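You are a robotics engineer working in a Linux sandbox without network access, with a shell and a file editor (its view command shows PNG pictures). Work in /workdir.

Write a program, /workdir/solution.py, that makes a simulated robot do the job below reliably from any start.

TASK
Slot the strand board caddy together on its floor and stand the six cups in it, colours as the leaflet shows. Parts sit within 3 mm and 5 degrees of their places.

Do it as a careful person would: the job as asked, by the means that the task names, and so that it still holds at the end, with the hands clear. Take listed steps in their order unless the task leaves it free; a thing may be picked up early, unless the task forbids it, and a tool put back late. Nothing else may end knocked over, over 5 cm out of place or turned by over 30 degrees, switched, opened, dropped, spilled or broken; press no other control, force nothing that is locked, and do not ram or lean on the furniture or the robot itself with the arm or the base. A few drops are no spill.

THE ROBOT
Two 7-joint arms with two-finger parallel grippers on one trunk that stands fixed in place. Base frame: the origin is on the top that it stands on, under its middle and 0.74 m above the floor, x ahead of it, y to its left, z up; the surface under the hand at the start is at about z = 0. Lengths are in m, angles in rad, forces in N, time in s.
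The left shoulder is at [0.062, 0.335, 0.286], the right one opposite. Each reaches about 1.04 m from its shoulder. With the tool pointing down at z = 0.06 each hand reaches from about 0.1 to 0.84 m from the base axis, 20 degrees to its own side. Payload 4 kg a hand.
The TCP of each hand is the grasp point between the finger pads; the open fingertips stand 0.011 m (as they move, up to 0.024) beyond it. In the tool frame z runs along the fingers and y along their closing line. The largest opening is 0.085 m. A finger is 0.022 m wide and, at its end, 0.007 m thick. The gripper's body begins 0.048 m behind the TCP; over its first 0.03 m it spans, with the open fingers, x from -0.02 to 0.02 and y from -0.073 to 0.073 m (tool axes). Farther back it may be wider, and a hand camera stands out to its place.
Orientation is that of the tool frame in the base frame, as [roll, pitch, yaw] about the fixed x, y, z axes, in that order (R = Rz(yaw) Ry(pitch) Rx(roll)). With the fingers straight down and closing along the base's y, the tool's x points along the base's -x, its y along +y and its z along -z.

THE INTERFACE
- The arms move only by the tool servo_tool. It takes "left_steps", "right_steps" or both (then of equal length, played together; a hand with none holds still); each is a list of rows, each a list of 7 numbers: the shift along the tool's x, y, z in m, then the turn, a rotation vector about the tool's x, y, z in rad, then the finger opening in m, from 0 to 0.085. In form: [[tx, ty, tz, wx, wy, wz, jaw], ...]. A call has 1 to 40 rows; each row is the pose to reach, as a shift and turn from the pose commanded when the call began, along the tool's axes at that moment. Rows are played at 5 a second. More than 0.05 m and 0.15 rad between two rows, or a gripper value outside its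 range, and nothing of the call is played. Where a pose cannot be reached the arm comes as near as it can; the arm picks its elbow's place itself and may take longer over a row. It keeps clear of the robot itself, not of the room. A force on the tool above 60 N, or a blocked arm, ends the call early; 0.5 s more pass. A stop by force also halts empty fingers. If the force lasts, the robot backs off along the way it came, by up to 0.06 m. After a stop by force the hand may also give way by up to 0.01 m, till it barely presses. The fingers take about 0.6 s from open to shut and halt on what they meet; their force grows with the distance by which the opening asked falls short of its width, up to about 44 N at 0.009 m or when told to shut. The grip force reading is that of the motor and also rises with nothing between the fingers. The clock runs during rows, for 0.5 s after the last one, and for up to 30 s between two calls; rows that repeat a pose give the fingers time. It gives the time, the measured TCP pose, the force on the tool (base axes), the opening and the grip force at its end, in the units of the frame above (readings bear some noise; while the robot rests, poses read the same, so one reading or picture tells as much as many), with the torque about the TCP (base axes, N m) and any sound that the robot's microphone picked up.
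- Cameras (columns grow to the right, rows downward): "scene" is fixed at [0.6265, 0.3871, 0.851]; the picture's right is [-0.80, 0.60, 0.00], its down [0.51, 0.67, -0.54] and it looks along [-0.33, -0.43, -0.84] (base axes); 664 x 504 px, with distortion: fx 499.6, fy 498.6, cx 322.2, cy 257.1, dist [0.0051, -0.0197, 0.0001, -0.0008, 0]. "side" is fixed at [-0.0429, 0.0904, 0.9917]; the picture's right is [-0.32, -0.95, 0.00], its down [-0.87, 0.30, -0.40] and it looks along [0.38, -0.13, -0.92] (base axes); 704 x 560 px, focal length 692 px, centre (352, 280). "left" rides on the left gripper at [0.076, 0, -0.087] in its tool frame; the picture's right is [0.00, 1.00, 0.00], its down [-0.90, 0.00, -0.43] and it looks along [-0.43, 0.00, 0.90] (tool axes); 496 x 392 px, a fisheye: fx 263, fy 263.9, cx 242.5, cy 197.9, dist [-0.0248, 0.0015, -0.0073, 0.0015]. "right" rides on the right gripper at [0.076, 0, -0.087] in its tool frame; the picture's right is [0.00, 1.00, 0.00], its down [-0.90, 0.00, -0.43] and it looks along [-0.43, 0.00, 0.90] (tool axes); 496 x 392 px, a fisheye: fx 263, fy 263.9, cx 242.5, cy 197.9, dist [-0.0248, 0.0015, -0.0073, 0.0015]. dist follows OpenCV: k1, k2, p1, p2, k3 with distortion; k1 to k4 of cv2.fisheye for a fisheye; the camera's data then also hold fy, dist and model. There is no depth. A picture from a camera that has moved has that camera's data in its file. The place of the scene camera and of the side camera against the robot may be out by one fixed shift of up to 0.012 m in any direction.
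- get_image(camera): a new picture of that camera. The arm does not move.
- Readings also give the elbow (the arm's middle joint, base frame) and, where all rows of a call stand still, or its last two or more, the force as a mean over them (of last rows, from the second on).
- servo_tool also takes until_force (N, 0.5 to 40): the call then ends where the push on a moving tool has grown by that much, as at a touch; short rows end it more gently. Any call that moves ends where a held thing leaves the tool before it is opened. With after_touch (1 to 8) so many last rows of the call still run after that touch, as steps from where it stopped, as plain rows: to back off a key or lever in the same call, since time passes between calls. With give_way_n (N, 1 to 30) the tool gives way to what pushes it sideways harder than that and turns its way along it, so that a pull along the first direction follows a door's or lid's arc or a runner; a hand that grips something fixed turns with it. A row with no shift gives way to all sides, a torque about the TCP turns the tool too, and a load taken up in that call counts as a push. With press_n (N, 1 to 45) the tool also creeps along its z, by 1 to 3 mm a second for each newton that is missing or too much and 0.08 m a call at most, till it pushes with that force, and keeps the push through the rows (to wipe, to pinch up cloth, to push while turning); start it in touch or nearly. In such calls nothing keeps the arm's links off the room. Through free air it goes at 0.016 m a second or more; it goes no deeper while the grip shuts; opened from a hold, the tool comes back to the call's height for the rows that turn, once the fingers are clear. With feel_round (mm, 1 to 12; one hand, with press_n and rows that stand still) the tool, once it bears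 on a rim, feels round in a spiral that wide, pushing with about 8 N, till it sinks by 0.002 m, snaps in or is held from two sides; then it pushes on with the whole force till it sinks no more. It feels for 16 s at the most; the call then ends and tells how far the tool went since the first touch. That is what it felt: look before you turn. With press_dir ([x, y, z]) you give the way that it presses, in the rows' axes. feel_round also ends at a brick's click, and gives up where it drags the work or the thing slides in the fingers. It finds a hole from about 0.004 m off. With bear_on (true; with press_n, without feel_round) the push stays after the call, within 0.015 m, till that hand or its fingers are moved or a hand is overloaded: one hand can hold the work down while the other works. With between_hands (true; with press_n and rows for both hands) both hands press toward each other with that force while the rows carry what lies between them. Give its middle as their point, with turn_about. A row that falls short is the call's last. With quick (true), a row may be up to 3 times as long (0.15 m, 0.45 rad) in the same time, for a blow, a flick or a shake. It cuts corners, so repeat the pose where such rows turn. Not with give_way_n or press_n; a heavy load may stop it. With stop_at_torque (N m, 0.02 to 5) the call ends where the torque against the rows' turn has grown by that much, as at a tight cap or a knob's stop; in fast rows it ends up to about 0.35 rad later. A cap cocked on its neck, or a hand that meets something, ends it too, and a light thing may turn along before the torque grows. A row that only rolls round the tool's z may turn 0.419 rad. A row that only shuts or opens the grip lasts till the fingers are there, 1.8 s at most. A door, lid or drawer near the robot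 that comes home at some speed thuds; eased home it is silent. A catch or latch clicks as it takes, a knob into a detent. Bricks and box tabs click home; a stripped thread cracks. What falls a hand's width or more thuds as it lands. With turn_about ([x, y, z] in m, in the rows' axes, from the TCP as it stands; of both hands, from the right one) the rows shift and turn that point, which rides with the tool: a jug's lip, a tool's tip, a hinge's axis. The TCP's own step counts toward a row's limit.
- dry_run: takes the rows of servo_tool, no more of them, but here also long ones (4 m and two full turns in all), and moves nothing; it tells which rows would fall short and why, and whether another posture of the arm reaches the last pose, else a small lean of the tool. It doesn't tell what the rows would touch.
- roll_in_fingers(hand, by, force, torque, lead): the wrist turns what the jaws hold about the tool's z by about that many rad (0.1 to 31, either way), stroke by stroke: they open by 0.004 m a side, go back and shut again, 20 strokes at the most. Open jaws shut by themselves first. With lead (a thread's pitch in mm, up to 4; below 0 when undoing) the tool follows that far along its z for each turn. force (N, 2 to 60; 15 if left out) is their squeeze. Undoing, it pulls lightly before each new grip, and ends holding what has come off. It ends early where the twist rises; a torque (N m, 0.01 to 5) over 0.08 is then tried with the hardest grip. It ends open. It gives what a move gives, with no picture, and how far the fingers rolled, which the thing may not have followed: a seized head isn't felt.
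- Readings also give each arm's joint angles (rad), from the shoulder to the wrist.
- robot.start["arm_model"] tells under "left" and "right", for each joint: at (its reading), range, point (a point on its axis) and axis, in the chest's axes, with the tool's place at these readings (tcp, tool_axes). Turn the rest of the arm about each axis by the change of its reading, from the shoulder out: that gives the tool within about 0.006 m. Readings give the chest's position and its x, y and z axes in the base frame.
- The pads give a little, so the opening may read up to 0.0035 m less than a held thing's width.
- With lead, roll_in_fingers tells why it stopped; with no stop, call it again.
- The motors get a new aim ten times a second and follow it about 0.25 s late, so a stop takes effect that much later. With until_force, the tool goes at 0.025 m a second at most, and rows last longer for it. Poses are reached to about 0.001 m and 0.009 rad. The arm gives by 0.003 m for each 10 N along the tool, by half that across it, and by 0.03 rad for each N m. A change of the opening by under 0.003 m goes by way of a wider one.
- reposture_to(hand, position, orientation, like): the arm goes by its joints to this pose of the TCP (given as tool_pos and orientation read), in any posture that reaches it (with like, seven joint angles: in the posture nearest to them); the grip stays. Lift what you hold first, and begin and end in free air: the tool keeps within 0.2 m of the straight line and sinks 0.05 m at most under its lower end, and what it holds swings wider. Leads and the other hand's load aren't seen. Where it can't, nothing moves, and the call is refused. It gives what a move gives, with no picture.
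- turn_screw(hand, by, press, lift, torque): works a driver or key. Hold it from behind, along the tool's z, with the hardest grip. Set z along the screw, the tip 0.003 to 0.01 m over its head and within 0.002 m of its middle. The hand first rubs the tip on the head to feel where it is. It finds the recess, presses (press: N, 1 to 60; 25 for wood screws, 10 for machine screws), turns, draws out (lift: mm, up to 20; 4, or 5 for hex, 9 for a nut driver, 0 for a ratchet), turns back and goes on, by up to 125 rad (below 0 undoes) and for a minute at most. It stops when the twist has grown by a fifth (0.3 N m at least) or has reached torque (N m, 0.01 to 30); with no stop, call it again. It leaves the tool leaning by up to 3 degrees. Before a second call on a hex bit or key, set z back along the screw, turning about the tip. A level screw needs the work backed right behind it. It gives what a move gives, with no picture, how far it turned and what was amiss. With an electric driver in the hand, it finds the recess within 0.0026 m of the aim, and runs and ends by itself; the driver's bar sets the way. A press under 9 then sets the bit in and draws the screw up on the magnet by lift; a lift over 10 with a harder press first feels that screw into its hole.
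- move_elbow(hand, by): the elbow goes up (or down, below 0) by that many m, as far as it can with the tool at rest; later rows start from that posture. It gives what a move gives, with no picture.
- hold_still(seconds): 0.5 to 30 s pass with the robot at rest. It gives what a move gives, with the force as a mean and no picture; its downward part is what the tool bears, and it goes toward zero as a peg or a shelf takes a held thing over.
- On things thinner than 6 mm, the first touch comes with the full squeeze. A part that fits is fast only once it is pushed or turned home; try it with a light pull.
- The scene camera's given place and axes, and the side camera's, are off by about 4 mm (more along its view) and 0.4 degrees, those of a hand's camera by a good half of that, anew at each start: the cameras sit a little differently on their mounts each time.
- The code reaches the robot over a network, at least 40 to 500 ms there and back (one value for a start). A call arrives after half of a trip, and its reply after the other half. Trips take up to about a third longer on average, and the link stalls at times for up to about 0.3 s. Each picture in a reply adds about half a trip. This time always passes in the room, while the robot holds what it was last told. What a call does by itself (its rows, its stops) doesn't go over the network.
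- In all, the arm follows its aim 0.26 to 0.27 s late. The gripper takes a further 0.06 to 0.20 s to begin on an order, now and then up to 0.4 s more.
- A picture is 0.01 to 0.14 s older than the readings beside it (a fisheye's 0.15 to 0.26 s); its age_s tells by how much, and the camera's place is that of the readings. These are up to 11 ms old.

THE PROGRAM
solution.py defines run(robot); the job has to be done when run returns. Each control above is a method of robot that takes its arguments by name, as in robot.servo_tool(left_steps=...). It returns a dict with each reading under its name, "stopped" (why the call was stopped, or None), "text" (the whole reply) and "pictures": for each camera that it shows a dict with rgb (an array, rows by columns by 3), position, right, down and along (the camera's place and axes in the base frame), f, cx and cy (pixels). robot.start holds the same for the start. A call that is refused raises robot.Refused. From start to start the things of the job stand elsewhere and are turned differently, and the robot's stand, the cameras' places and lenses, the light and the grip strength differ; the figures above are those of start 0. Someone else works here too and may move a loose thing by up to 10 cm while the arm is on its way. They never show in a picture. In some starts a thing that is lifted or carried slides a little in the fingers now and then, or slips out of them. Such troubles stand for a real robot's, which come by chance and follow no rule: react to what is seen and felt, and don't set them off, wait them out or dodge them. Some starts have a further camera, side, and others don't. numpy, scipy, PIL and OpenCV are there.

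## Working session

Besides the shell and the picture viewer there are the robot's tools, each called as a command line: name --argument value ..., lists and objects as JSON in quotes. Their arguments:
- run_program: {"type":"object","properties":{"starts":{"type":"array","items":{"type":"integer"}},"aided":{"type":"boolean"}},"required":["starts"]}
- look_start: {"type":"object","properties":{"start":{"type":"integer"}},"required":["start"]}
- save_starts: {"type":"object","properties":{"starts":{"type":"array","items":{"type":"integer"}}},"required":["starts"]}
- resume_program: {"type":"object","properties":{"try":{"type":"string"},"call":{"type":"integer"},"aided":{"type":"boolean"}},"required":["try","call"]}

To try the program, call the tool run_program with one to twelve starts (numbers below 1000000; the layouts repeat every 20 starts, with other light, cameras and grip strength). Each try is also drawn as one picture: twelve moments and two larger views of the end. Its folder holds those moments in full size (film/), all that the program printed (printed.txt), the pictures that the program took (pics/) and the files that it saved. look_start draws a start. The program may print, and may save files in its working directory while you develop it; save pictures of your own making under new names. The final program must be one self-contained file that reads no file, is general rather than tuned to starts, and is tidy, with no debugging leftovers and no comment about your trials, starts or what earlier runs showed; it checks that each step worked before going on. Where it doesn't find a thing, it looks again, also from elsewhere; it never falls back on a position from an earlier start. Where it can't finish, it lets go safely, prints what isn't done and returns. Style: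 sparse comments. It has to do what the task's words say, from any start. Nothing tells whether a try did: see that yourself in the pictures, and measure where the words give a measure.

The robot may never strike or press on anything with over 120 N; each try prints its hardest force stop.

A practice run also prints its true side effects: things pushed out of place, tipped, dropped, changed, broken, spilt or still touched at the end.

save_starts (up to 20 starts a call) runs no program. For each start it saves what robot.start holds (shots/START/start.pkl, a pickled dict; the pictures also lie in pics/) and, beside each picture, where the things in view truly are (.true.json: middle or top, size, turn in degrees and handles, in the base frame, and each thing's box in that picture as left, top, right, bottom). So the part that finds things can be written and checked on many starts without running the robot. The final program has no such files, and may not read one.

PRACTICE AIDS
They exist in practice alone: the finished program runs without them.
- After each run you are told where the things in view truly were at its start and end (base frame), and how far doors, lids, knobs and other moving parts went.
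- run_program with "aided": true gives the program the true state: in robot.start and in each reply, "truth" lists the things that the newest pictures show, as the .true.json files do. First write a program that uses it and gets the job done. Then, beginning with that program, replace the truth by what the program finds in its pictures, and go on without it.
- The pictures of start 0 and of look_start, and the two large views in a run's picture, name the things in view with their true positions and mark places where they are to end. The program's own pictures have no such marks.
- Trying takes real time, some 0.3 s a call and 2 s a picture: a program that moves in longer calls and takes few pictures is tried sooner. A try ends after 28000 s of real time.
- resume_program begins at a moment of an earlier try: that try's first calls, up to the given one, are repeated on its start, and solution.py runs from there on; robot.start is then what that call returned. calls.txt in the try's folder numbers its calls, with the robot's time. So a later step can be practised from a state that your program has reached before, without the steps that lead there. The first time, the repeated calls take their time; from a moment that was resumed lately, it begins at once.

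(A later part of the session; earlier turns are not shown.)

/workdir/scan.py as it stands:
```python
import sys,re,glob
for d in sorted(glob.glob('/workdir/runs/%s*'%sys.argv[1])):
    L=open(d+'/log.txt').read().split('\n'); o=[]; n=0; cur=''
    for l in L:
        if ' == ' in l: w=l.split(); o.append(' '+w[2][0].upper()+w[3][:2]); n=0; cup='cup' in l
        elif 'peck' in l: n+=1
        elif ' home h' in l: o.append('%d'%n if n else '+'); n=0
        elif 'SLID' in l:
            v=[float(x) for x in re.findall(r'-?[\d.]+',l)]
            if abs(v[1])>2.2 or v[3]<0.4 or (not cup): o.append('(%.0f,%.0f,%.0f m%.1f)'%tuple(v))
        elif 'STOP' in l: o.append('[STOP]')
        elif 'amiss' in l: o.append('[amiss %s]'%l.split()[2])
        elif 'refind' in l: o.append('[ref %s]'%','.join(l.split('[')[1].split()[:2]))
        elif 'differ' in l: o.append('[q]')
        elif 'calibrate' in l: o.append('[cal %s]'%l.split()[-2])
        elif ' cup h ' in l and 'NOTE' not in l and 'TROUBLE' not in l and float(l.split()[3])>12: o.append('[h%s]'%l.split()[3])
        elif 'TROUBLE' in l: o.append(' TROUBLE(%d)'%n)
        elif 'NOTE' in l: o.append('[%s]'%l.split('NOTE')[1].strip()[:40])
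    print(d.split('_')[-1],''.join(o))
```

```bash
cd /workdir && python scan.py 038 | cut -c1-1100; grep -n "NOTE\|TROUBLE\|==" runs/038_start276/log.txt | cut -c1-200
```

```text
start266 [reposture right [ 0.32  0.11  0.2   1.38][cal 0.97][cal 0.99] Lsi1 Rsi1 Rcr[dropped cross board 15 16 [184.9 -59.9 1][recover the cross board slipped out of t][found cross board 1.15 [182. -48.  55.] ] Rcr(-1,0,13 m0.9)1 Rcr1 Lcr1 Lha(0,0,-23 m0.8)2 Lcr1 Lha1 Lye Lye[dropped yellow cup 1 1 [ 180.  -440.   1][recover the yellow cup slipped out of th][found yellow cup 0.00 [-9. -0. 33.] [ 0.][found yellow cup 0.00 [-9. -0. 33.] [ 0.][found yellow cup 1.81 [ 178. -443.   26.] Lye[found yellow cup 0.00 [ 178. -443.   26.][ref 1.2,0.6][found yellow cup 1.36 [ 235. -415.   37.][found yellow cup 1.79 [ 230. -426.   26.] Lye Lye Lye Lbl Rre Rre[q](0,0,0 m0.3)[ref 0.3,-0.5][ref -0.1,0.1] Rbl[dropped blue cup 1 1 [ 415.  -102.3  128][recover the blue cup slipped out of the ][ref 0.6,0.][found blue cup 1.92 [413. -36.  32.] [-0] Rbl Lbl
start269 [cal 0.98][cal 0.95] Rsi1 Rsi1 Rcr1 Rcr1 Rcr(-1,6,0 m0.7)1 Rha[dropped handle board 7 9 [201.9 285.9 16][recover the handle board slipped out of ][ref -0.8,0.3][found handle board 1.62 [175. 289.  26.]] Rha Lha[pivoted 0.0 [ 0.2 -0.1 -1.6 -7.6 -4.9  6]1 Rha1 Lcr1 Rha1 Rye Rye[dropped yellow cup 18 23 [190.6 -28.7 21][recover the yellow cup slipped out of th][found yellow cup 1.87 [191. -28.  87.] [] Rye Rbl[q] Rre(0,0,0 m0.4)(0,0,0 m0.0) Lre[dropped red cup 1 1 [ 228.6 -137.   259.][recover the red cup slipped out of the l][found red cup 1.84 [ 305. -181.   33.] [] Lre Rre Lbl[STOP][recover the blue cup slipped out of the ][found blue cup 1.81 [ 211. -249.   30.] ] Lbl(-0,-0,0 m0.3)
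start272 [cal 1.00][cal 1.00] Lsi1[slid [-38.2   1.8  -2.4  -0.    4.    4.]+ Lsi1 Lcr1 Lcr1 Lcr1 Lha[dropped handle board 10 11 [149.4  85.3 ][recover the handle board slipped out of ][ref -0.1,-0.4][found handle board 1.58 [113.  70.  21.]] Rha Lha[pivoted 0.0 [ -1.6   3.1   0.3   3.2   1]1 Lcr1 Lha1 Rye Rye Lye Lbl[dropped blue cup 1 1 [ 182.5 -255.1  223][recover the blue cup slipped out of the ][found blue cup 1.44 [ 208. -285.   39.] ][found blue cup 1.39 [ 205. -286.   38.] ][found blue cup 1.91 [ 208. -281.   31.] ] Lbl Lre Rre Rbl[dropped blue cup 1 1 [ 273.7 -233.5  182][recover the blue cup slipped out of the ][found blue cup 1.94 [ 340. -346.   24.] ] Lbl Lbl[ref 0.4,-0.5][h43.8][h43.7]
start276 [reposture right [ 0.29  0.11  0.17  1.38][cal 0.96][cal 1.00] Lsi1 Rsi[dropped side board 3 17 [209.5 181.9 150][recover the side board slipped out of th][found side board 1.41 [183. 219.  49.] [] Lsi Rsi[pivoted 0.0 [ 0.2  0.2 -0.4 -3.6  3.8  3]1 Rcr[STOP][recover the cross board slipped out of t][ref 0.3,-0.4][found cross board 1.52 [324. 191.  34.] ] TROUBLE(0)
start277 [reposture right [ 0.24  0.11  0.11  1.38][reposture left [ 0.23  0.11  0.1   1.38 ][cal 0.98][cal 0.97] Lsi1 Lsi1 Lcr[dropped cross board 17 22 [340.8 -26.6 1][recover the cross board slipped out of t][found cross board 1.18 [369.   8.  45.] ] Lcr Rcr[pivoted 0.0 [-0.3  0.3 -0.6 -2.2  4.7 -2]1 Rcr1 Rcr1 Rha1 Lcr1 Lha[q]1 Lye[dropped yellow cup 0 16 [511.3 -11.6 144][recover the yellow cup slipped out of th][found yellow cup 1.97 [513. -10.  31.] [] Lye Lye Rbl Rre[dropped red cup 6 13 [ 367.7 -195.   147][recover the red cup slipped out of the r][found red cup 1.81 [ 348. -211.   32.] [] Rre Lre Rbl
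start278 [half way][cal 1.00][cal 1.00] Lsi1 Rsi1 Rcr1 Rcr1 Rcr(-0,18,0 m0.6)1 Rha1 Rcr1 Rha[dropped handle board 1 15 [207.8  54.1 1][recover the handle board slipped out of ][ref 0.2,-0.7][found handle board 1.64 [187.  63.  82.]] Rha1 Rye Rye Rbl[ref -0.3,-0.4][STOP][recover the blue cup slipped out of the ][found blue cup 1.96 [ 455. -455.   31.] ] Rbl[dropped blue cup 1 1 [ 331.6 -299.1  261][recover the blue cup slipped out of the ][ref 1.6,-0.7][found blue cup 1.85 [ 225. -268.   27.] ] Lbl Lbl Rre Lre(0,-0,0 m0.2) Rbl[dropped blue cup 1 1 [ 414.9 -337.1  213][recover the blue cup slipped out of the ][found blue cup 1.58 [ 534. -615.   40.] ][found blue cup 1.85 [ 537. -629.   25.] ] Rbl(3,6,0 m0.8)[ref 0.2,-0.1]
start279 [cal 0.99][cal 0.95] Lsi1 Rsi1 Rcr1 Rcr[dropped cross board 2 15 [238.1 140.3 12][recover the cross board slipped out of t][found cross board 1.35 [230. 163.  43.] ] Rcr1 Rcr(1,5,0 m0.7)1 Rha1 Rcr1 Rha1 Rye[dropped yellow cup 1 1 [ 406.2 -538.4  1][recover the yellow cup slipped out of th][ref -0.1,23.5][found yellow cup 1.82 [ 534. -568.   26.] Rye Rye Rye Rye Rbl Rre[dropped red cup 1 1 [ 336.9 -207.3  221.][recover the red cup slipped out of the r][found red cup 1.63 [ 262. -344.   31.] [][found red cup 1.60 [ 262. -344.   31.] [] TROUBLE(0) TROUBLE(0) Lbl Rre Rre[q] Lre[ref -0.1,0.3] Lre
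start292 [reposture right [ 0.28  0.11  0.16  1.38][cal 0.97][cal 0.99] Lsi1[slid [-36.6   2.   -3.1  -0.    2.    3.]+ Lsi1 Lcr1 Lcr1 Lcr[dropped cross board 7 10 [ 173.2 -117.1 ][recover the cross board slipped out of t][found cross board 1.28 [188. -57.  70.] ] Lcr1 Lha1 Lcr(-0,4,0 m0.8)1 Lha1 Rye[dropped yellow cup 1 1 [ 405.2 -344.9  1][recover the yellow cup slipped out of th][found yellow cup 1.83 [ 338. -290.   26.] Lye Lye Lye Lye Lbl Lre[ref 1.5,0.2][ref -0.3,-0.5] Rre[ref 0.3,-0.2] Rbl[dropped blue cup 1 1 [ 259.2 -364.6  177][recover the blue cup slipped out of the ][found blue cup 1.96 [ 125. -387.   25.] ] Rbl Rbl[ref -0.1,-0.1]
1:20 NOTE reposture right [ 0.29  0.11  0.17  1.38 -0.02  1.66  0.03] [ 0.32  0.11  0.2   1.38 -0.02  1.65  0.03]
7:125 == left side board [   2.1    0.    34.8 3130.3   -0.  -266.7] to [  314.6  -131.8    12.     -0.     -0.  -2909.8] w 0.009
22:172 == right side board [  -0.    -0.    33.3    0.  3141.6    0. ] to [  285.6    -9.     12.     -0.     -0.  -2909.4] w 0.009
29:213 NOTE dropped side board 3 17 [209.5 181.9 150.5] now [267.5  65.9 197.7] 
30:215 NOTE recover the side board slipped out of the right hand
44:246 NOTE found side board 1.41 [183. 219.  49.] [ 0. -0.  1.] spot [237. 136.  30.]
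45:246 == left side board [ -79.6    0.    52.    -0.  2748.9   -0. ] to [300.    0.  283.5   0.    0.    0. ] w 0.009
46:246 == right side board [   2.1    0.    34.8 3130.3   -0.  -266.7] to [285.5  -8.9  12.    0.    0.  231. ] w 0.009
52:335 NOTE pivoted 0.0 [ 0.2  0.2 -0.4 -3.6  3.8  3.1]
65:385 == right cross board [  -0.    -0.    44.3    0.  3141.6    0. ] to [  268.8   -77.4    12.      0.      0.  -1334.1] w 0.009
72:407 NOTE recover the cross board slipped out of the right hand
86:435 NOTE found cross board 1.52 [324. 191.  34.] [ 0.77 -0.19  0.61] spot [311. 196.  30.]
87:435 TROUBLE the cross board lies where no hand can take it None
```

View /workdir/runs/038_start279/film.png

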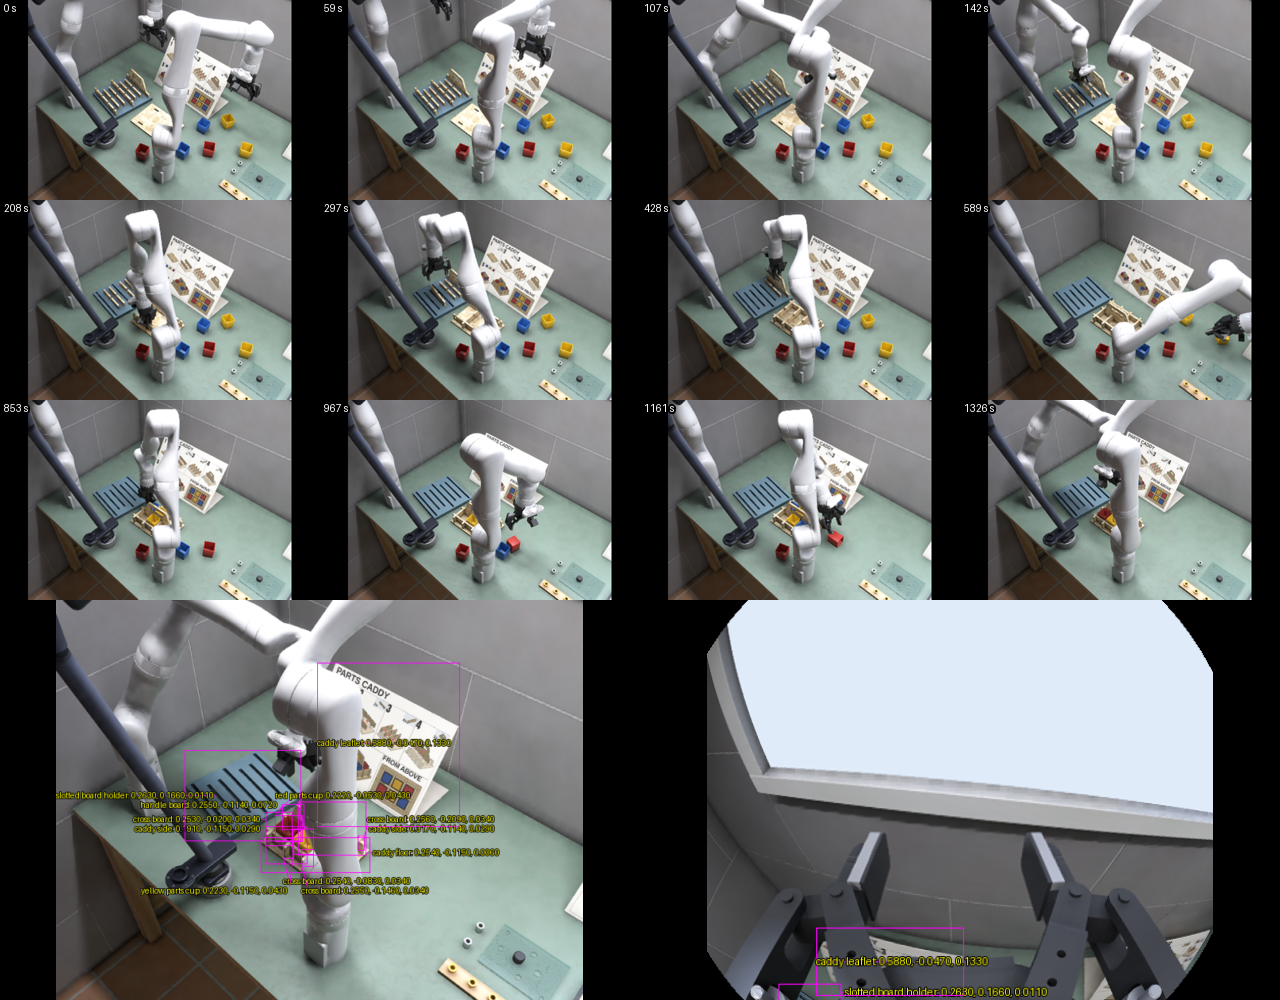

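```bash
cd /workdir && ls runs/038_start279/film runs/038_start276/film; grep -n "NOTE\|TROUBLE\|==\|STOP" runs/038_start279/log.txt | cut -c1-170 | sed -n 12,60p; sed -n 60,88p runs/038_start276/log.txt | cut -c1-200; ls runs/038_start276 | tail -30 | tr '\n' ' '
```

```text
runs/038_start276/film:
00_0s.png
01_30s.png
02_62s.png
03_85s.png
04_112s.png
05_140s.png
06_172s.png
07_206s.png
08_247s.png
09_329s.png
10_392s.png
11_462s.png

runs/038_start279/film:
00_0s.png
01_59s.png
02_107s.png
03_142s.png
04_208s.png
05_297s.png
06_428s.png
07_589s.png
08_853s.png
09_967s.png
10_1161s.png
11_1326s.png
134:496 == right handle board [  -0.    -0.   108.3    0.  3141.6    0. ] to [  254.5  -114.3    12.      0.      0.  -1552.8] w 0.009
166:557 == right yellow cup [    0.     -0.     60.8  2221.4 -2221.4    -0. ] to [ 286.3 -113.9   12.     0.     0.  1588.6] w 0.0506
172:587 NOTE dropped yellow cup 1 1 [ 406.2 -538.4  166.5] now [ 406.2 -538.3  166.7] 
173:588 NOTE recover the yellow cup slipped out of the right hand
190:616 NOTE found yellow cup 1.82 [ 534. -568.   26.] [0.75 0.66 0.02] spot [ 406. -538.   30.]
191:616 == right yellow cup [    0.     16.6    35.4  1399.4  1399.4 -1073.8] to [  511.    210.6    25.3  1217.6 -1196.1 -1196.1] w 0.0492
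197:691 == right yellow cup [   0.     8.3   63.1 1815.6 1815.6 -662.7] to [  286.3  -113.9    12.      0.      0.  -1553. ] w 0.0506
212:736 == right yellow cup [  -0.     0.    67.8 2221.4 2221.4    0. ] to [  286.5  -114.     12.      0.      0.  -1551.6] w 0.0506
228:777 == right yellow cup [    0.     -0.     60.8  2221.4 -2221.4    -0. ] to [ 223.2 -115.4   12.     0.     0.  1589. ] w 0.0506
244:817 == right blue cup [   24.7    -0.     65.2  2201.9 -2201.9   -42.7] to [ 285.8  -51.    12.     0.     0.  1590.4] w 0.0028
260:858 == right red cup [   24.7    -0.     65.2  2201.9 -2201.9   -42.7] to [ 222.3  -52.4   12.     0.     0.  1592.2] w 0.0028
266:886 NOTE dropped red cup 1 1 [ 336.9 -207.3  221.7] now [ 337.3 -207.4  221.7] 
267:887 NOTE recover the red cup slipped out of the right hand
283:915 NOTE found red cup 1.63 [ 262. -344.   31.] [ 0.03  0.   -1.  ] spot [ 337. -207.   30.]
299:945 NOTE found red cup 1.60 [ 262. -344.   31.] [ 0. -0. -1.] spot [ 262. -344.   30.]
300:945 TROUBLE the red cup lies where no hand can take it None
305:945 TROUBLE the red cup lies where no hand can take it None
310:945 == left blue cup [   0.    24.7   65.2 3102.8    0.     0. ] to [  224.2  -177.5    12.     -0.     -0.  -3121.2] w 0.0028
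349:1045 == right red cup [   0.    24.4   16.9  815.5 -815.5 1412.5] to [ 299.4 -299.    25.3 1570.7   15.6   15.6] w 0.0492
355:1129 == right red cup [    0.      8.3    63.1  1815.6 -1815.6   662.7] to [ 540.   240.     0.     0.     0.  1590.6] w 0.0506
363:1203 == left red cup [  -24.7     0.     65.2 -2201.9  2201.9   -42.7] to [221.7 -52.1  12.    0.    0.   19.8] w 0.0028
379:1258 == left red cup [   0.    24.7   65.2 3102.8    0.     0. ] to [  287.3  -176.6    12.      0.      0.  -1552. ] w 0.0028
380    home h 0.0 [-0.7  0.2  0.7] [ 0.   -0.11 -0.04]
385 look#37 floor [-0.4  0.4  0.   0.   0.  -1.4] sd [0.1  0.05 0.   0.   0.   0.81] ag 0.98 108
385 look#38 floor [-0.  -0.1  0.   0.   0.   1.5] sd [0.1  0.06 0.   0.   0.   1.01] ag 0.98 108
 side board [-0.2  0.1  0.6 -1.5 -3.3 -3.3] sd [ 0.95  0.38  1.18  8.14 13.87  3.75] ag 1.00 36
385    seat side board [-0.2  0.1  0.6] at [284.4  -8.7  29.1] off 0.7 turn 0.3 ag 1.00 like 1.00 1.00
385 == right cross board [  -0.    -0.    44.3    0.  3141.6    0. ] to [  268.8   -77.4    12.      0.      0.  -1334.1] w 0.009
392 look#39 rack [-0.3  0.3  0.   0.   0.  -0.5] sd [0.07 0.03 0.   0.   0.   0.59] ag 0.92 170
395 look#40 rack [-0.2  0.1  0.   0.   0.   0.6] sd [0.06 0.03 0.   0.   0.   0.55] ag 0.97 149
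400 down err [ 0.9 -0.8  1.8 -1.6  2.  -3.7] aim [ 0.  0. -0.] F [0.1 0.3 0. ] M [-0.03 -0.04  0.01] op 22.0 
402 shut err [ 0.9 -0.6  1.6  5.6  5.  -1.8] aim [ 0.  0. -0.] F [-0.4 -0.8  0.2] M [-0.01  0.   -0.02] op 8.7 
402 look#41 cross board [ 0.1  0.8 -0.   0.   0.  -2.4] sd [0.19 0.1  0.   0.   0.   1.87] ag 0.98 47
407 STOP stopped in row 13 (right hand): the held thing left the tool; the commanded pose is now the measured one op 0.0 [312.3 196.8 125.1]
407 NOTE recover the cross board slipped out of the right hand
   keep#42 fallen
   keep#43 fallen
   keep#44 fallen
   keep#45 fallen
   keep#46 fallen
   keep#47 fallen
435 look#48 floor [ 0.1  0.6  0.   0.   0.  -3.1] sd [0.15 0.09 0.   0.   0.   1.23] ag 0.95 228
435 look#49 rack [ 0.3 -0.4  0.   0.   0.   0.1] sd [0.08 0.04 0.   0.   0.   0.64] ag 0.99 237
435 refind rack [ 0.3 -0.4  0.   0.   0.   0.1] 1.6392683636742256
435    guess 1366 ag 0.95 678 share 0.57 [ 306.8  195.2   20.6  777.1  605.3 1228.9] [ 0.2 -0.3  0.6 -8.4 -9.9 -4.8]
435    guess 721 ag 0.95 676 share 0.57 [ 306.8  195.2   20.6  776.8  604.9 1229. ] [ -0.2  -0.4   1.2 172.3  -1.4  21.8]
435    guess 467 ag 0.35 217 share 0.38 [ 303.6  199.8   13.7  704.6  388.5 1181.6] [ -0.1   6.4   3.6 252.7 -33.3  -0.9]
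435    guess 246 ag 0.22 194 share 0.26 [ 310.1  199.6    7.   447.   170.4 1193. ] [  1.3   6.5   3.1 187.  -61.7  -8.9]
435 NOTE found cross board 1.52 [324. 191.  34.] [ 0.77 -0.19  0.61] spot [311. 196.  30.]
435 TROUBLE the cross board lies where no hand can take it None
CHECKPOINT tNone t 434.8
view023.pkl view024.pkl view025.pkl view026.pkl view027.pkl view028.pkl view029.pkl view030.pkl view031.pkl view032.pkl view033.pkl view034.pkl view035.pkl view036.pkl view037.pkl view038.pkl view039.pkl view040.pkl view041.pkl view042.pkl view043.pkl view044.pkl view045.pkl view046.pkl view047.pkl view048.pkl view049.pkl view050.pkl view051.pkl view052.pkl 
```

View /workdir/runs/038_start276/film.png

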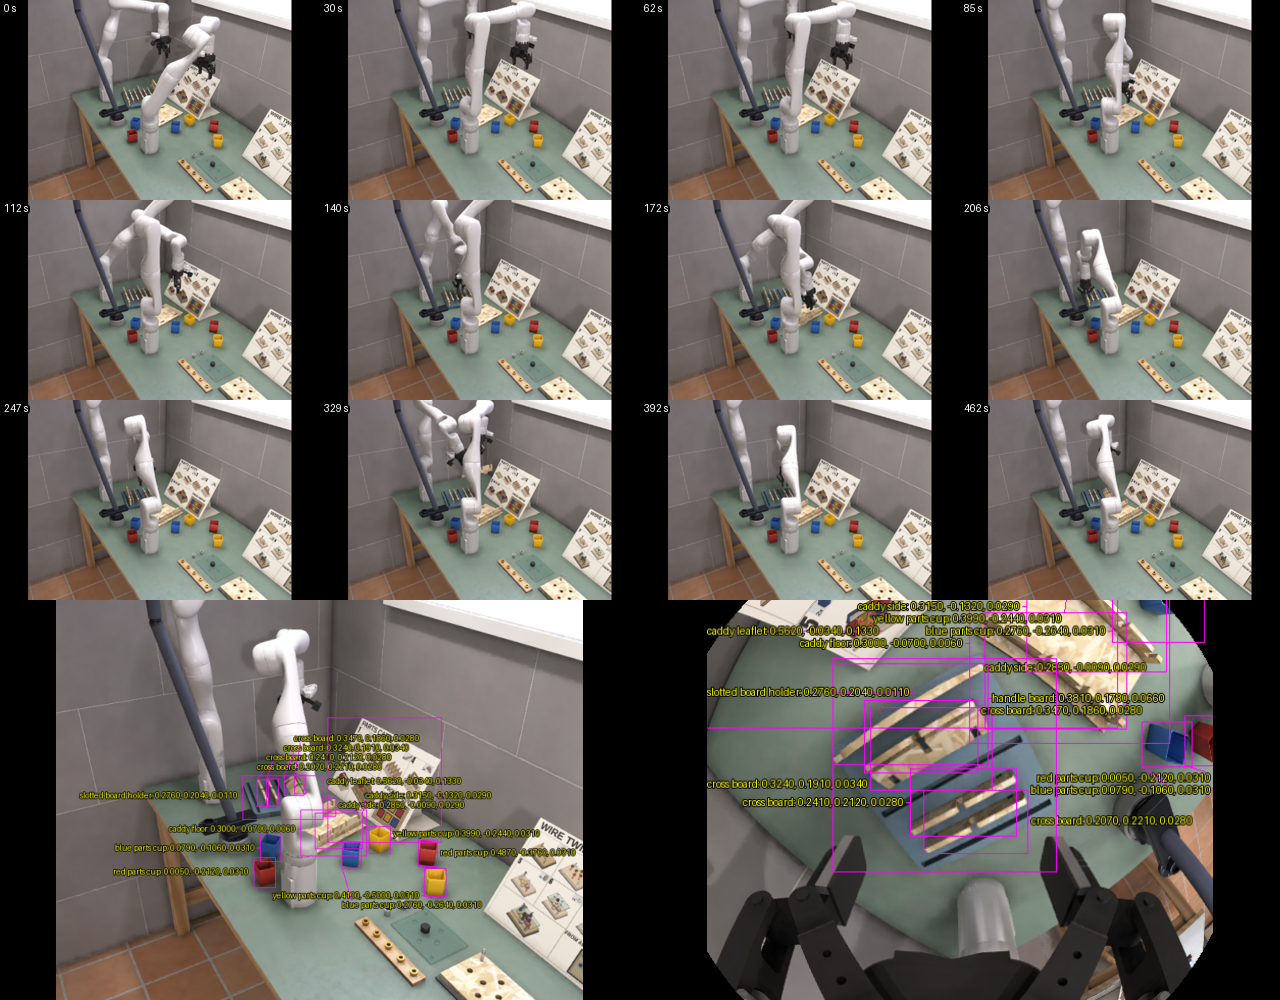

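```bash
cd /workdir && cat src/a_geom.py | sed -n 95,319p
```

```text
def prism(outline, half):
    return np.array([(x, y, z) for x, z in outline for y in (-half, half)], float)


def half_spaces(solids):
    out = []
    for corners in solids:
        planes = np.unique(ConvexHull(corners).equations.round(7), axis=0)
        out.append(planes[np.arange(8) % len(planes)])
    return np.array(out)


def rim_points(solids, step):
    """Points along the edges of convex solids, and across their faces."""
    out = []
    for corners in solids:
        hull = ConvexHull(corners)
        pairs = {tuple(sorted(p)) for s in hull.simplices for p in itertools.combinations(s, 2)}
        for i, j in pairs:
            n = int(np.linalg.norm(corners[i] - corners[j]) / step) + 2
            out.append(np.linspace(corners[i], corners[j], n))
    points = np.vstack(out)
    return points[np.unique((points / (0.5 * step)).round(), axis=0, return_index=True)[1]]


def rounded(corners):
    """Outline through (x, z, radius) corners."""
    out = []
    for i, (x, z, r) in enumerate(corners):
        c = np.array([x, z])
        a = c + r * unit(np.array(corners[i - 1][:2]) - c)
        b = c + r * unit(np.array(corners[(i + 1) % len(corners)][:2]) - c)
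        out += [(1 - t) ** 2 * a + 2 * t * (1 - t) * c + t * t * b for t in (0, .33, .67, 1)] if r else [c]
    return np.array(out)


def mirrored(half):
    return half + [(-x, z, r) for x, z, r in half[::-1]]


def ring_edges(lower, upper, hole=False):
    """Edges (start, end, normal, normal) of the solid between two like outlines."""
    axis = unit(np.mean(upper - lower, axis=0))
    step = np.roll(lower, -1, axis=0) - lower
    turn = np.sign(np.cross(lower, step).sum(axis=0) @ axis) * (-1 if hole else 1)
    sides = turn * unit(np.cross(step, upper - lower))
    edges = []
    for i in range(len(lower)):
        j = (i + 1) % len(lower)
        if np.linalg.norm(step[i]) > 0.004:
            edges += [(lower[i], lower[j], -axis, sides[i]), (upper[i], upper[j], axis, sides[i])]
        if turn * np.cross(step[i - 1], step[i]) @ axis > 0:
            edges.append((lower[i], upper[i], sides[i - 1], sides[i]))
    return edges


def level_ring(outline, z0, z1, hole=False, taper=1.0):
    return ring_edges(np.array([(x * taper, y * taper, z0) for x, y in outline]),
                      np.array([(x, y, z1) for x, y in outline]), hole)


def rectangle(x, y, hx, hy, r=0.0):
    return rounded([(x - hx, y - hy, r), (x + hx, y - hy, r), (x + hx, y + hy, r), (x - hx, y + hy, r)])


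class Shape:
    def __init__(self, solids, edges=(), step=0.003):
        self.corners = np.vstack(solids)
        self.middle = (self.corners.min(axis=0) + self.corners.max(axis=0)) / 2
        self.planes = half_spaces(solids)
        self.skin = rim_points(solids, 0.008) if edges else None
        samples = []
        for a, b, n1, n2 in edges:
            length = np.linalg.norm(b - a)
            spare = min(0.0015, 0.2 * length) / length
            for t in np.linspace(spare, 1 - spare, max(4, int(length / step))):
                samples.append((a + t * (b - a), unit(b - a), n1, n2))
        self.samples = np.array(samples)


def board_shape(half_outline, blocks, hole=None):
    """Blocks are convex outlines that fill the board's half; those off the middle are mirrored."""
    edges = []
    for outline, inner in ((rounded(mirrored(half_outline)), False), (hole, True)):
        if outline is not None:
            faces = prism(outline, THICK / 2)
            edges += ring_edges(faces[0::2], faces[1::2], inner)
    blocks = blocks + [[(-x, z) for x, z in b] for b in blocks if min(x for x, _ in b) > 0]
    return Shape([prism(b, THICK / 2) for b in blocks], edges)


def notch(x, mouth, foot, way):
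    return [(x - way * 0.005, mouth, 0.0025), (x - way * 0.005, foot, 0),
            (x + way * 0.005, foot, 0), (x + way * 0.005, mouth, 0.0025)]


def block(x0, x1, root, end, cut0=0.0, cut1=0.0):
    way = np.sign(end - root)
    return [(x0, root), (x0, end - way * cut0), (x0 + cut0, end), (x1 - cut1, end), (x1, end - way * cut1), (x1, root)]


def kit_shapes():
    mid, near, far, c = WALL / 2, PITCH / 2, 1.5 * PITCH, 0.002
    side = board_shape(
        [(0.048, 0, 0), (0.048, -TAB, c), (0.078, -TAB, c), (0.078, 0, 0), (0.113, 0, 0), (0.113, WALL, 0.005)]
        + notch(far, WALL, mid, -1) + notch(near, WALL, mid, -1),
        [block(-0.113, 0.113, 0, mid), block(0.048, 0.078, 0, -TAB), block(-0.0265, 0.0265, mid, WALL, c, c),
         block(0.0365, 0.0895, mid, WALL, c, c), block(0.0995, 0.113, mid, WALL, c, 0.004)])
    cross = board_shape(
        notch(PITCH, 0, mid, 1) + [(0.0815, 0, 0), (0.0815, WALL, 0.005), (0.005, WALL, 0.0025), (0.005, mid, 0)],
        [block(0.005, 0.0815, mid, WALL, c, 0.004), block(-0.058, 0.058, mid, 0), block(0.068, 0.0815, mid, 0)])
    handle = board_shape(
        notch(near, 0, mid, 1) + notch(far, 0, mid, 1)
        + [(0.113, 0, 0), (0.113, WALL, 0.005), (0.088, WALL, 0.005), (0.0576, 0.12, 0.009)],
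        [block(-0.113, 0.113, mid, WALL, 0.004, 0.004), block(-0.0265, 0.0265, mid, 0), block(0.0365, 0.0895, mid, 0),
         block(0.0995, 0.113, mid, 0), [(-0.0875, WALL), (0.0875, WALL), (0.0755, 0.074), (-0.0755, 0.074)],
         [(0.041, 0.074), (0.0755, 0.074), (0.065, 0.1), (0.041, 0.1)],
         [(-0.065, 0.1), (0.065, 0.1), (0.06, 0.113), (0.05, 0.12), (-0.05, 0.12), (-0.06, 0.113)]],
        rectangle(0, 0.087, 0.0415, 0.0128, 0.0115))
    edges = level_ring(rectangle(0, 0, 0.117, 0.085), -FLOOR_TOP, 0)
    for x, y in itertools.product((-PITCH, PITCH), repeat=2):
        edges += [e for e in level_ring(rectangle(x, y, 0.0153, 0.0047), -FLOOR_TOP, 0, True) if e[2][2] > 0.9]
    floor = Shape([box(-0.117, 0.117, *y, -FLOOR_TOP, 0) for y in ((-0.085, -0.0677), (-0.0583, 0.0583), (0.0677, 0.085))]
                  + [box(*x, -0.07, 0.07, -FLOOR_TOP, 0) for x in ((-0.117, -0.0783), (-0.0477, 0.0477), (0.0783, 0.117))],
                  edges)
    rack = Shape([box(-0.122, 0.122, -0.126, 0.126, 0, RACK_TOP)], level_ring(rectangle(0, 0, 0.122, 0.126), 0, RACK_TOP))
    h = CUP_HALF
    solid = box(-h, h, -h, h, 0, CUP_TOP)
    solid[::2, :2] *= CUP_TAPER
    cup = Shape([solid], level_ring(rectangle(0, 0, h, h, 0.003), 0, CUP_TOP, taper=CUP_TAPER), 0.002)
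    leaflet = Shape([np.array([(x, y, z) for x in (-0.21, 0.21) for y, z in ((0, 0), (0.193, 0.265), (0.193, 0))])])
    foot = Shape([box(-0.11, 0.071, -0.027, 0.027, 0.083, 0.11), box(-0.048, 0.048, -0.046, 0.046, 0, 0.083)])
    return dict(side=side, cross=cross, handle=handle, floor=floor, rack=rack, cup=cup, leaflet=leaflet, foot=foot)


SHAPES = kit_shapes()


class Body:
    """A thing of the kit. With a parent, its pose is given in the parent's frame. One that is astray may lie anyhow."""

    def __init__(self, kind, pose, parent=None, colour='wood', shape=None):
        self.kind, self.shape, self.colour = kind, shape or SHAPES[kind], colour
        self.local, self.parent, self.astray = pose, parent, False

    @property
    def pose(self):
        return self.local if self.parent is None else self.parent.pose @ self.local

    @property
    def middle(self):
        return apply(self.pose, self.shape.middle)

    def put(self, pose, parent=None):
        self.parent = parent
        self.local = pose if parent is None else inv(parent.pose) @ pose

    @property
    def turns(self):
        """The turns about its upright after which it looks the same."""
        return np.arange(0, 6, np.pi / 2 if self.kind == 'cup' else np.pi)

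    def off(self, pose):
        """Distance and angle from a pose."""
        middle = shift(*self.shape.middle)
        return np.min([apart(pose @ flat(0, 0, turn) @ middle, self.pose @ middle) for turn in self.turns], axis=0)

    def __str__(self):
        return name_of(self.kind, self.colour)


def name_of(kind, colour):
    return f'{colour} cup' if kind == 'cup' else kind + ' board' * (kind in RACK_ORDER)


def placed_planes(planes, T):
    normals = planes[..., :3] @ T[:3, :3].T
    return np.concatenate([normals, (planes[..., 3] - normals @ T[:3, 3])[..., None]], axis=-1)


def gaps(planes, points):
    """How far the points lie outside these solids; below 0 inside."""
    return (np.einsum('skc,nc->nsk', planes[..., :3], points) + planes[..., 3]).max(axis=2).min(axis=1)


def rack_slot(index, kind):
    return shift(0, (index - 3) * RACK_PITCH, RACK_FOOT + TAB * (kind == 'side'))


# ---------------------------------------------------------------- gripper

def tip_reach(jaw):
    return np.interp(jaw, (0, 0.02, 0.054, 0.085), (0.0245, 0.024, 0.0195, 0.011))


def gripper_solids(jaw):
    h, tip = jaw / 2, tip_reach(jaw)
    wide, rear = np.interp(jaw, (0, 0.02, 0.054, 0.085), (0.063, 0.065, 0.067, 0.066)), -0.066 - 0.2 * jaw
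    solids = [box(-0.02, 0.02, -0.042, 0.042, -0.097, -0.048), box(-0.038, 0.038, -0.038, 0.038, -0.145, -0.097),
              box(-0.058, -0.03, -0.024, 0.024, -0.118, -0.077), box(0.038, 0.094, -0.016, 0.016, -0.115, -0.073),
              box(0.03, 0.092, -0.046, 0.046, -0.168, -0.138)]
    for s in (-1, 1):
        knuckle = [(h + 0.002, tip - 0.037), (h + 0.015, tip - 0.037), (h + 0.03, tip - 0.045),
                   (wide, rear), (0.04, -0.09), (0.012, -0.06)]
        solids += [box(-0.011, 0.011, s * h, s * (h + 0.007), tip - 0.038, tip),
                   box(-0.011, 0.011, s * (h + 0.007), s * (h + 0.0135), tip - 0.038, tip - 0.007),
                   np.array([(x, s * y, z) for y, z in knuckle for x in (-0.0195, 0.0195)])]
    return solids


def hand_body(pose, jaw):
    return Body('hand', pose, colour='robot', shape=Shape(gripper_solids(jaw)))


_GRIPPERS = {}


def gripper(jaw):
    """Half spaces and skin points of the gripper in the tool frame."""
    key = round(jaw / 0.002)
    if key not in _GRIPPERS:
        solids = gripper_solids(key * 0.002)
        _GRIPPERS[key] = half_spaces(solids), np.vstack([rim_points(solids[:5], 0.014), rim_points(solids[5:], 0.008)])
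    return _GRIPPERS[key]
```

```bash
cd /workdir && cat src/d_motion.py
```

```text
# ---------------------------------------------------------------- arms

HAND_LENGTH, SAG = 0.3095, 0.012
POLE = [((0, 0, 0.1), (-0.14, 0, 0.57), 0.022), ((-0.14, 0, 0.57), (-0.13, 0, 0.8), 0.03),
        ((-0.11, -0.03, 0.84), (-0.11, 0.03, 0.84), 0.07)]


class Arm:
    def __init__(self, name, start):
        model, chest = start['arm_model'][name], np.array(start['chest position'])
        self.name, self.sign = name, np.sign(-model['axis'][6][2] * model['tool_axes'][2][2])
        self.zero, self.limits = np.array(model['at']), np.array(model['range'])
        self.points, self.axes = np.array(model['point']) + chest, unit(np.array(model['axis']))
        self.home = frame(model['tcp'] + chest, Rotation.from_matrix(np.array(model['tool_axes']).T).as_rotvec())
        self.shoulder = np.r_[self.points[0, :2], self.points[1, 2]]
        self.mount, self.jaw, self.held, self.grip, self.grain = Mount(), 0.085, None, None, None
        self.update(start)
        self.aim, self.camera = self.pose, inv(self.pose) @ camera_pose(start['pictures'][name])
        inward = -0.15 * np.sign(self.shoulder[1])
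        self.ready = self.from_polar(0.36, inward, 0.42, 0, 0, 0)
        self.parked = self.from_polar(0.2, inward, 0.82, 0, 0, 1.25)
        q = np.array([0, 0.3, 0, 1.5, 0, 1.34, 0])
        self.ready_joints = self.elbow_up(self.reach(q, self.sweep(q, self.forward(q)[0], self.ready)))
        self.park_joints = self.reach(self.ready_joints, self.sweep(self.ready_joints, self.ready, self.parked))

    def update(self, reply):
        def get(key):
            return np.array(reply[f'{self.name}_{key}'], float)
        self.pose = frame(get('tool_pos'), Rotation.from_euler('xyz', get('orientation')).as_rotvec())
        self.joints, self.opening = get('joint angles'), float(get('opening'))
        self.force, self.moment = get('force'), get('moment')  # LOG

    def forward(self, q):
        turns = Rotation.from_rotvec(self.axes * (q - self.zero)[:, None]).as_matrix()
        T, points, axes = np.eye(4), np.zeros((7, 3)), np.zeros((7, 3))
        for i in range(7):
            points[i], axes[i] = T[:3, :3] @ self.points[i] + T[:3, 3], T[:3, :3] @ self.axes[i]
            T[:3, :3] = T[:3, :3] @ turns[i]
            T[:3, 3] = points[i] - T[:3, :3] @ self.points[i]
        return T @ self.home, points, axes

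    @staticmethod
    def jacobian(T, points, axes):
        return np.vstack([np.cross(axes, T[:3, 3] - points).T, axes.T])

    def in_range(self, q, spare=0.0):
        room = np.minimum(q - self.limits[:, 0], self.limits[:, 1] - q) - spare
        return np.all(room > (0.15, 0.1, 0.15, 0.02, 0.15, 0.05, 0.15)) and q[3] > 0.3 + 3 * spare

    def follow(self, q, goal):
        """The joints after a short move by least joint motion, as the arm makes it; None if out of range."""
        for _ in range(8):
            T, points, axes = self.forward(q)
            error = np.r_[goal[:3, 3] - T[:3, 3], Rotation.from_matrix(goal[:3, :3] @ T[:3, :3].T).as_rotvec()]
            if np.abs(error).max() < 5e-4:
                return q if self.in_range(q) else None
            J = self.jacobian(T, points, axes)
            q = q + J.T @ np.linalg.solve(J @ J.T + 1e-4 * np.eye(6), error)
        return None

    def elbow(self, q):
        return self.forward(q)[1][3]

    def elbow_up(self, q):
        """The posture for the same tool pose with the elbow at its highest."""
        goal = self.forward(q)[0]
        for _ in range(40):
            way = 0.12 * np.linalg.svd(self.jacobian(*self.forward(q)))[2][-1]
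            near = [p for p in (self.follow(q + way, goal), self.follow(q - way, goal)) if p is not None]
            best = max([q] + near, key=lambda p: self.elbow(p)[2])
            if best is q:
                break
            q = best
        return q

    def capsules(self, q):
        """Column, upper arm, forearm, wrist and hand."""
        T, p, _ = self.forward(q)
        return [(self.shoulder * (1, 1, 0), self.shoulder, 0.048), (p[1], p[3], 0.055), (p[3], p[5], 0.05),
                (p[5], apply(T, (0, 0, -0.15)), 0.048), (apply(T, (0.015, 0, -0.15)), apply(T, (0.015, 0, -0.05)), 0.085)]

    def polar(self, T):
        """Wrist radius and bearing from the shoulder, tool height, tool yaw against the bearing, and tool lean."""
        wrist = apply(T, (0, 0, -HAND_LENGTH)) - self.shoulder
        bearing = np.arctan2(wrist[1], wrist[0])
        axis = np.cross((0, 0, -1), T[:3, 2])
        lean = unit(axis) * np.arctan2(np.linalg.norm(axis), -T[2, 2])
        upright = frame(turn=-lean) @ T
        return np.r_[np.hypot(*wrist[:2]), bearing, T[2, 3], wrap(heading(upright) - bearing), (lean @ upright[:3, :3])[:2]]

    def from_polar(self, radius, bearing, z, yaw, *lean):
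        T = flat(0, 0, bearing + yaw) @ DOWN @ frame(turn=(*lean, 0))
        T[:3, 3] = self.shoulder + radius * np.array([np.cos(bearing), np.sin(bearing), 0]) + HAND_LENGTH * T[:3, 2]
        T[2, 3] = z
        return T

    def sweep(self, q, start, goal, bulge=0.0, step=0.04, turn=0.13, upright=False):
        """Poses round the shoulder, with the tool turning the way that the wrist allows, maybe upright at half way."""
        a, b = self.polar(start), self.polar(goal)
        a[3] = self.sign * q[6] + wrap(a[3] - self.sign * q[6])
        out = np.r_[4 * bulge, 0, 0, 0, -2 * upright * (a + b)[4:]]
        return paced(lambda f: self.from_polar(*(a + f * (b - a) + f * (1 - f) * out)), step, turn)

    def reach(self, q, poses):
        for T in poses:
            q = None if q is None else self.follow(q, T)
        return q

    def strain(self, T):
        """A rough cost of a tool pose; infinite where it is out of reach."""
        radius, bearing, _, yaw, *lean = self.polar(T)
        span = np.linalg.norm(apply(T, (0, 0, -HAND_LENGTH)) - self.shoulder)
        if not 0.256 < span < 0.715 or radius < 0.12 or abs(yaw) > 2.85 or abs(bearing) > 2.2 or T[2, 2] > 0.1:
            return np.inf
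        other_column = np.linalg.norm(apply(T, gripper(0.04)[1][::4])[:, :2] - self.shoulder[:2] * (1, -1), axis=1).min()
        excess = np.maximum(0, [(0.31 - span) / 0.05, (span - 0.64) / 0.07, (abs(yaw) - 2.0) / 0.7, np.hypot(*lean) - 0.3,
                                (0.076 - other_column) / 0.007])
        return excess @ excess


def raised(T, dz):
    return shift(z=dz) @ T


def blend(A, B):
    turn = twist(inv(A) @ B)
    return lambda f: A @ frame(f * turn[:3], f * turn[3:])


def paced(way, step, turn):
    """Poses along way(0..1), at most step and turn apart, eased in and out."""
    marks = np.linspace(0, 1, 13)
    poses = [way(f) for f in marks]
    strides = np.array([apart(a, b) for a, b in zip(poses, poses[1:])])
    effort = np.r_[0, np.cumsum(np.maximum(strides[:, 0] / step, strides[:, 1] / turn))]
    if effort[-1] < 1e-3:
        return []
    for n in itertools.count(1):
        pace = np.minimum(1, np.minimum(np.arange(1, n + 1), np.arange(n, 0, -1)) / 2.5)
        if pace.sum() >= effort[-1]:
            return [way(f) for f in np.interp(np.cumsum(pace) / pace.sum(), effort / effort[-1], marks)]


def straight(A, B, step=0.03, turn=0.1):
    return paced(blend(A, B), step, turn)


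def segment_gap(points, a, b):
    a, along = np.asarray(a, float), np.subtract(b, a)
    t = np.clip((points - a) @ along / (along @ along), 0, 1)
    return np.linalg.norm(points - a - t[:, None] * along, axis=1)


class Room:
    """What one arm must keep clear of. Plans are made with room to spare."""

    def __init__(self, bodies, capsules, walls, spare=False):
        self.spare = spare
        self.bodies = [(placed_planes(b.shape.planes, b.pose), apply(b.pose, b.shape.corners)) for b in bodies]
        self.bodies = [(planes, c.min(axis=0), c.max(axis=0)) for planes, c in self.bodies]
        self.capsules, self.walls = POLE + capsules, walls
        self.other_arm = [(a, b, radius + 0.007) for a, b, radius in capsules]

    def gap(self, points, within):
        best = min(points[:, 2].min() + 0.002, (self.walls - points[:, :2]).min())
        for planes, low, high in self.bodies:
            near = points[np.all((points > low - within) & (points < high + within), axis=1)]
            if len(near):
                best = min(best, gaps(planes, near).min())
        return best

    def robot_gap(self, points, own):
        return min(segment_gap(points, a, b).min() - r for a, b, r in self.capsules + own)

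    def hand_clear(self, arm, T, jaw, margin, own=()):
        points = apply(T, gripper(jaw)[1])
        links = [(arm.shoulder * (1, 1, 0), arm.shoulder, 0.052), *own, *self.other_arm]
        return self.gap(points, 0.02) > margin and self.robot_gap(points[::3], links) > 0.004 + 0.002 * self.spare

    def clear(self, arm, q, T, jaw, margin, load=None, sag=0.0):
        if not arm.in_range(q, 0.06 * self.spare):
            return False
        links, extra = arm.capsules(q), 0.006 * self.spare
        for i, (a, b, radius) in enumerate(links[1:4]):
            points, own = np.linspace(a, b, 12), links[:1] if i == 2 else []
            if min(self.gap(points, 0.08), self.robot_gap(points, own) - 0.01) < radius + 0.008 + extra:
                return False
        if not self.hand_clear(arm, T, jaw, margin, links[1:2]):
            return False
        if load is not None:
            points = apply(T, load)
            points = np.vstack([points, points - (0, 0, sag)]) if sag else points
            return self.gap(points, 0.02) > margin and self.robot_gap(points, links[:2]) > 0.015
        return True

    def trace(self, arm, q, poses, jaw, margin, load=None, sag=0.0):
        """The joints at the end of these poses, or None if one is out of reach or not clear."""
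        for T in poses:
            q = arm.follow(q, T)
            if q is None or not self.clear(arm, q, T, jaw, margin, load, sag):
                return None
        return q

    def ridge(self, poses, points, margin):
        """The poses, each raised no more than it takes for these points of the tool to pass over things."""
        def need(T):
            hull = np.vstack([apply(T, points), apply(T, points) - (0, 0, SAG)])
            return next((rise for rise in np.arange(0, 0.2, 0.02) if self.gap(hull + (0, 0, rise), 0.02) > margin), 0.2)
        rows = np.arange(len(poses))
        ramps = np.array([need(T) for T in poses]) - 0.017 * np.maximum(0, np.abs(rows[:, None] - rows) - 1)
        rises = np.convolve(np.pad(ramps.max(axis=1), 1, 'edge'), np.ones(3) / 3, 'valid')
        return [raised(T, rise) for T, rise in zip(poses, rises)]

    def crossings(self, arm, q, start, goal, jaw, load, margin):
        """Ways across to try; a load is carried as low as it can be."""
        pace = (0.04, 0.13) if load is None else (0.03, 0.11)
        lowest = max(start[2, 3], goal[2, 3]) if max(start[2, 3], goal[2, 3]) < 0.25 else min(start[2, 3], goal[2, 3])
        styles = [(0, False)] + [(0, True)] * int(max(start[2, 2], goal[2, 2]) > -0.97) + [(0.1, False), (-0.1, False)]
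        for bulge, upright in styles:
            if load is not None:
                points = np.vstack([gripper(jaw)[1], load])
                ends = [goal] + [shift(0.012 * np.cos(a), 0.012 * np.sin(a)) @ goal for a in np.arange(8) * np.pi / 4]
                end = max(ends, key=lambda T: min(margin + 0.001, self.gap(apply(T, points), 0.02)))
                yield self.ridge([start] + arm.sweep(q, start, end, bulge, *pace, upright), points, margin)
            for rise in (0, 0.03, 0.06, 0.1, 0.15, 0.22):
                over = [raised(T, max(0, lowest + rise - T[2, 3])) for T in (start, goal)]
                yield over[:1] + arm.sweep(q, *over, bulge, *pace, upright)

    def route(self, arm, q, start, goal, jaw, load=None):
        """The lowest clear way up, across and down: its poses and the joints at its end, or None."""
        step, spare = 0.04 if load is None else 0.03, 0.002 * self.spare
        end = arm.reach(q, arm.sweep(q, start, goal, 0, 0.08, 0.3))
        if end is not None and not self.clear(arm, end, goal, jaw, 0.001, load):
            return None
        for across in self.crossings(arm, q, start, goal, jaw, load, 0.013 + spare):
            legs = [(straight(start, across[0], step), -0.002, 0), (across[1:], 0.013 + spare, SAG),
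                    (straight(across[-1], goal, step), 0.001 + spare, 0)]
            end = q
            for poses, margin, sag in legs:
                end = None if end is None else self.trace(arm, end, poses, jaw, margin, load, sag)
            if end is not None:
                return [T for leg in legs for T in leg[0]], end
        return None
```

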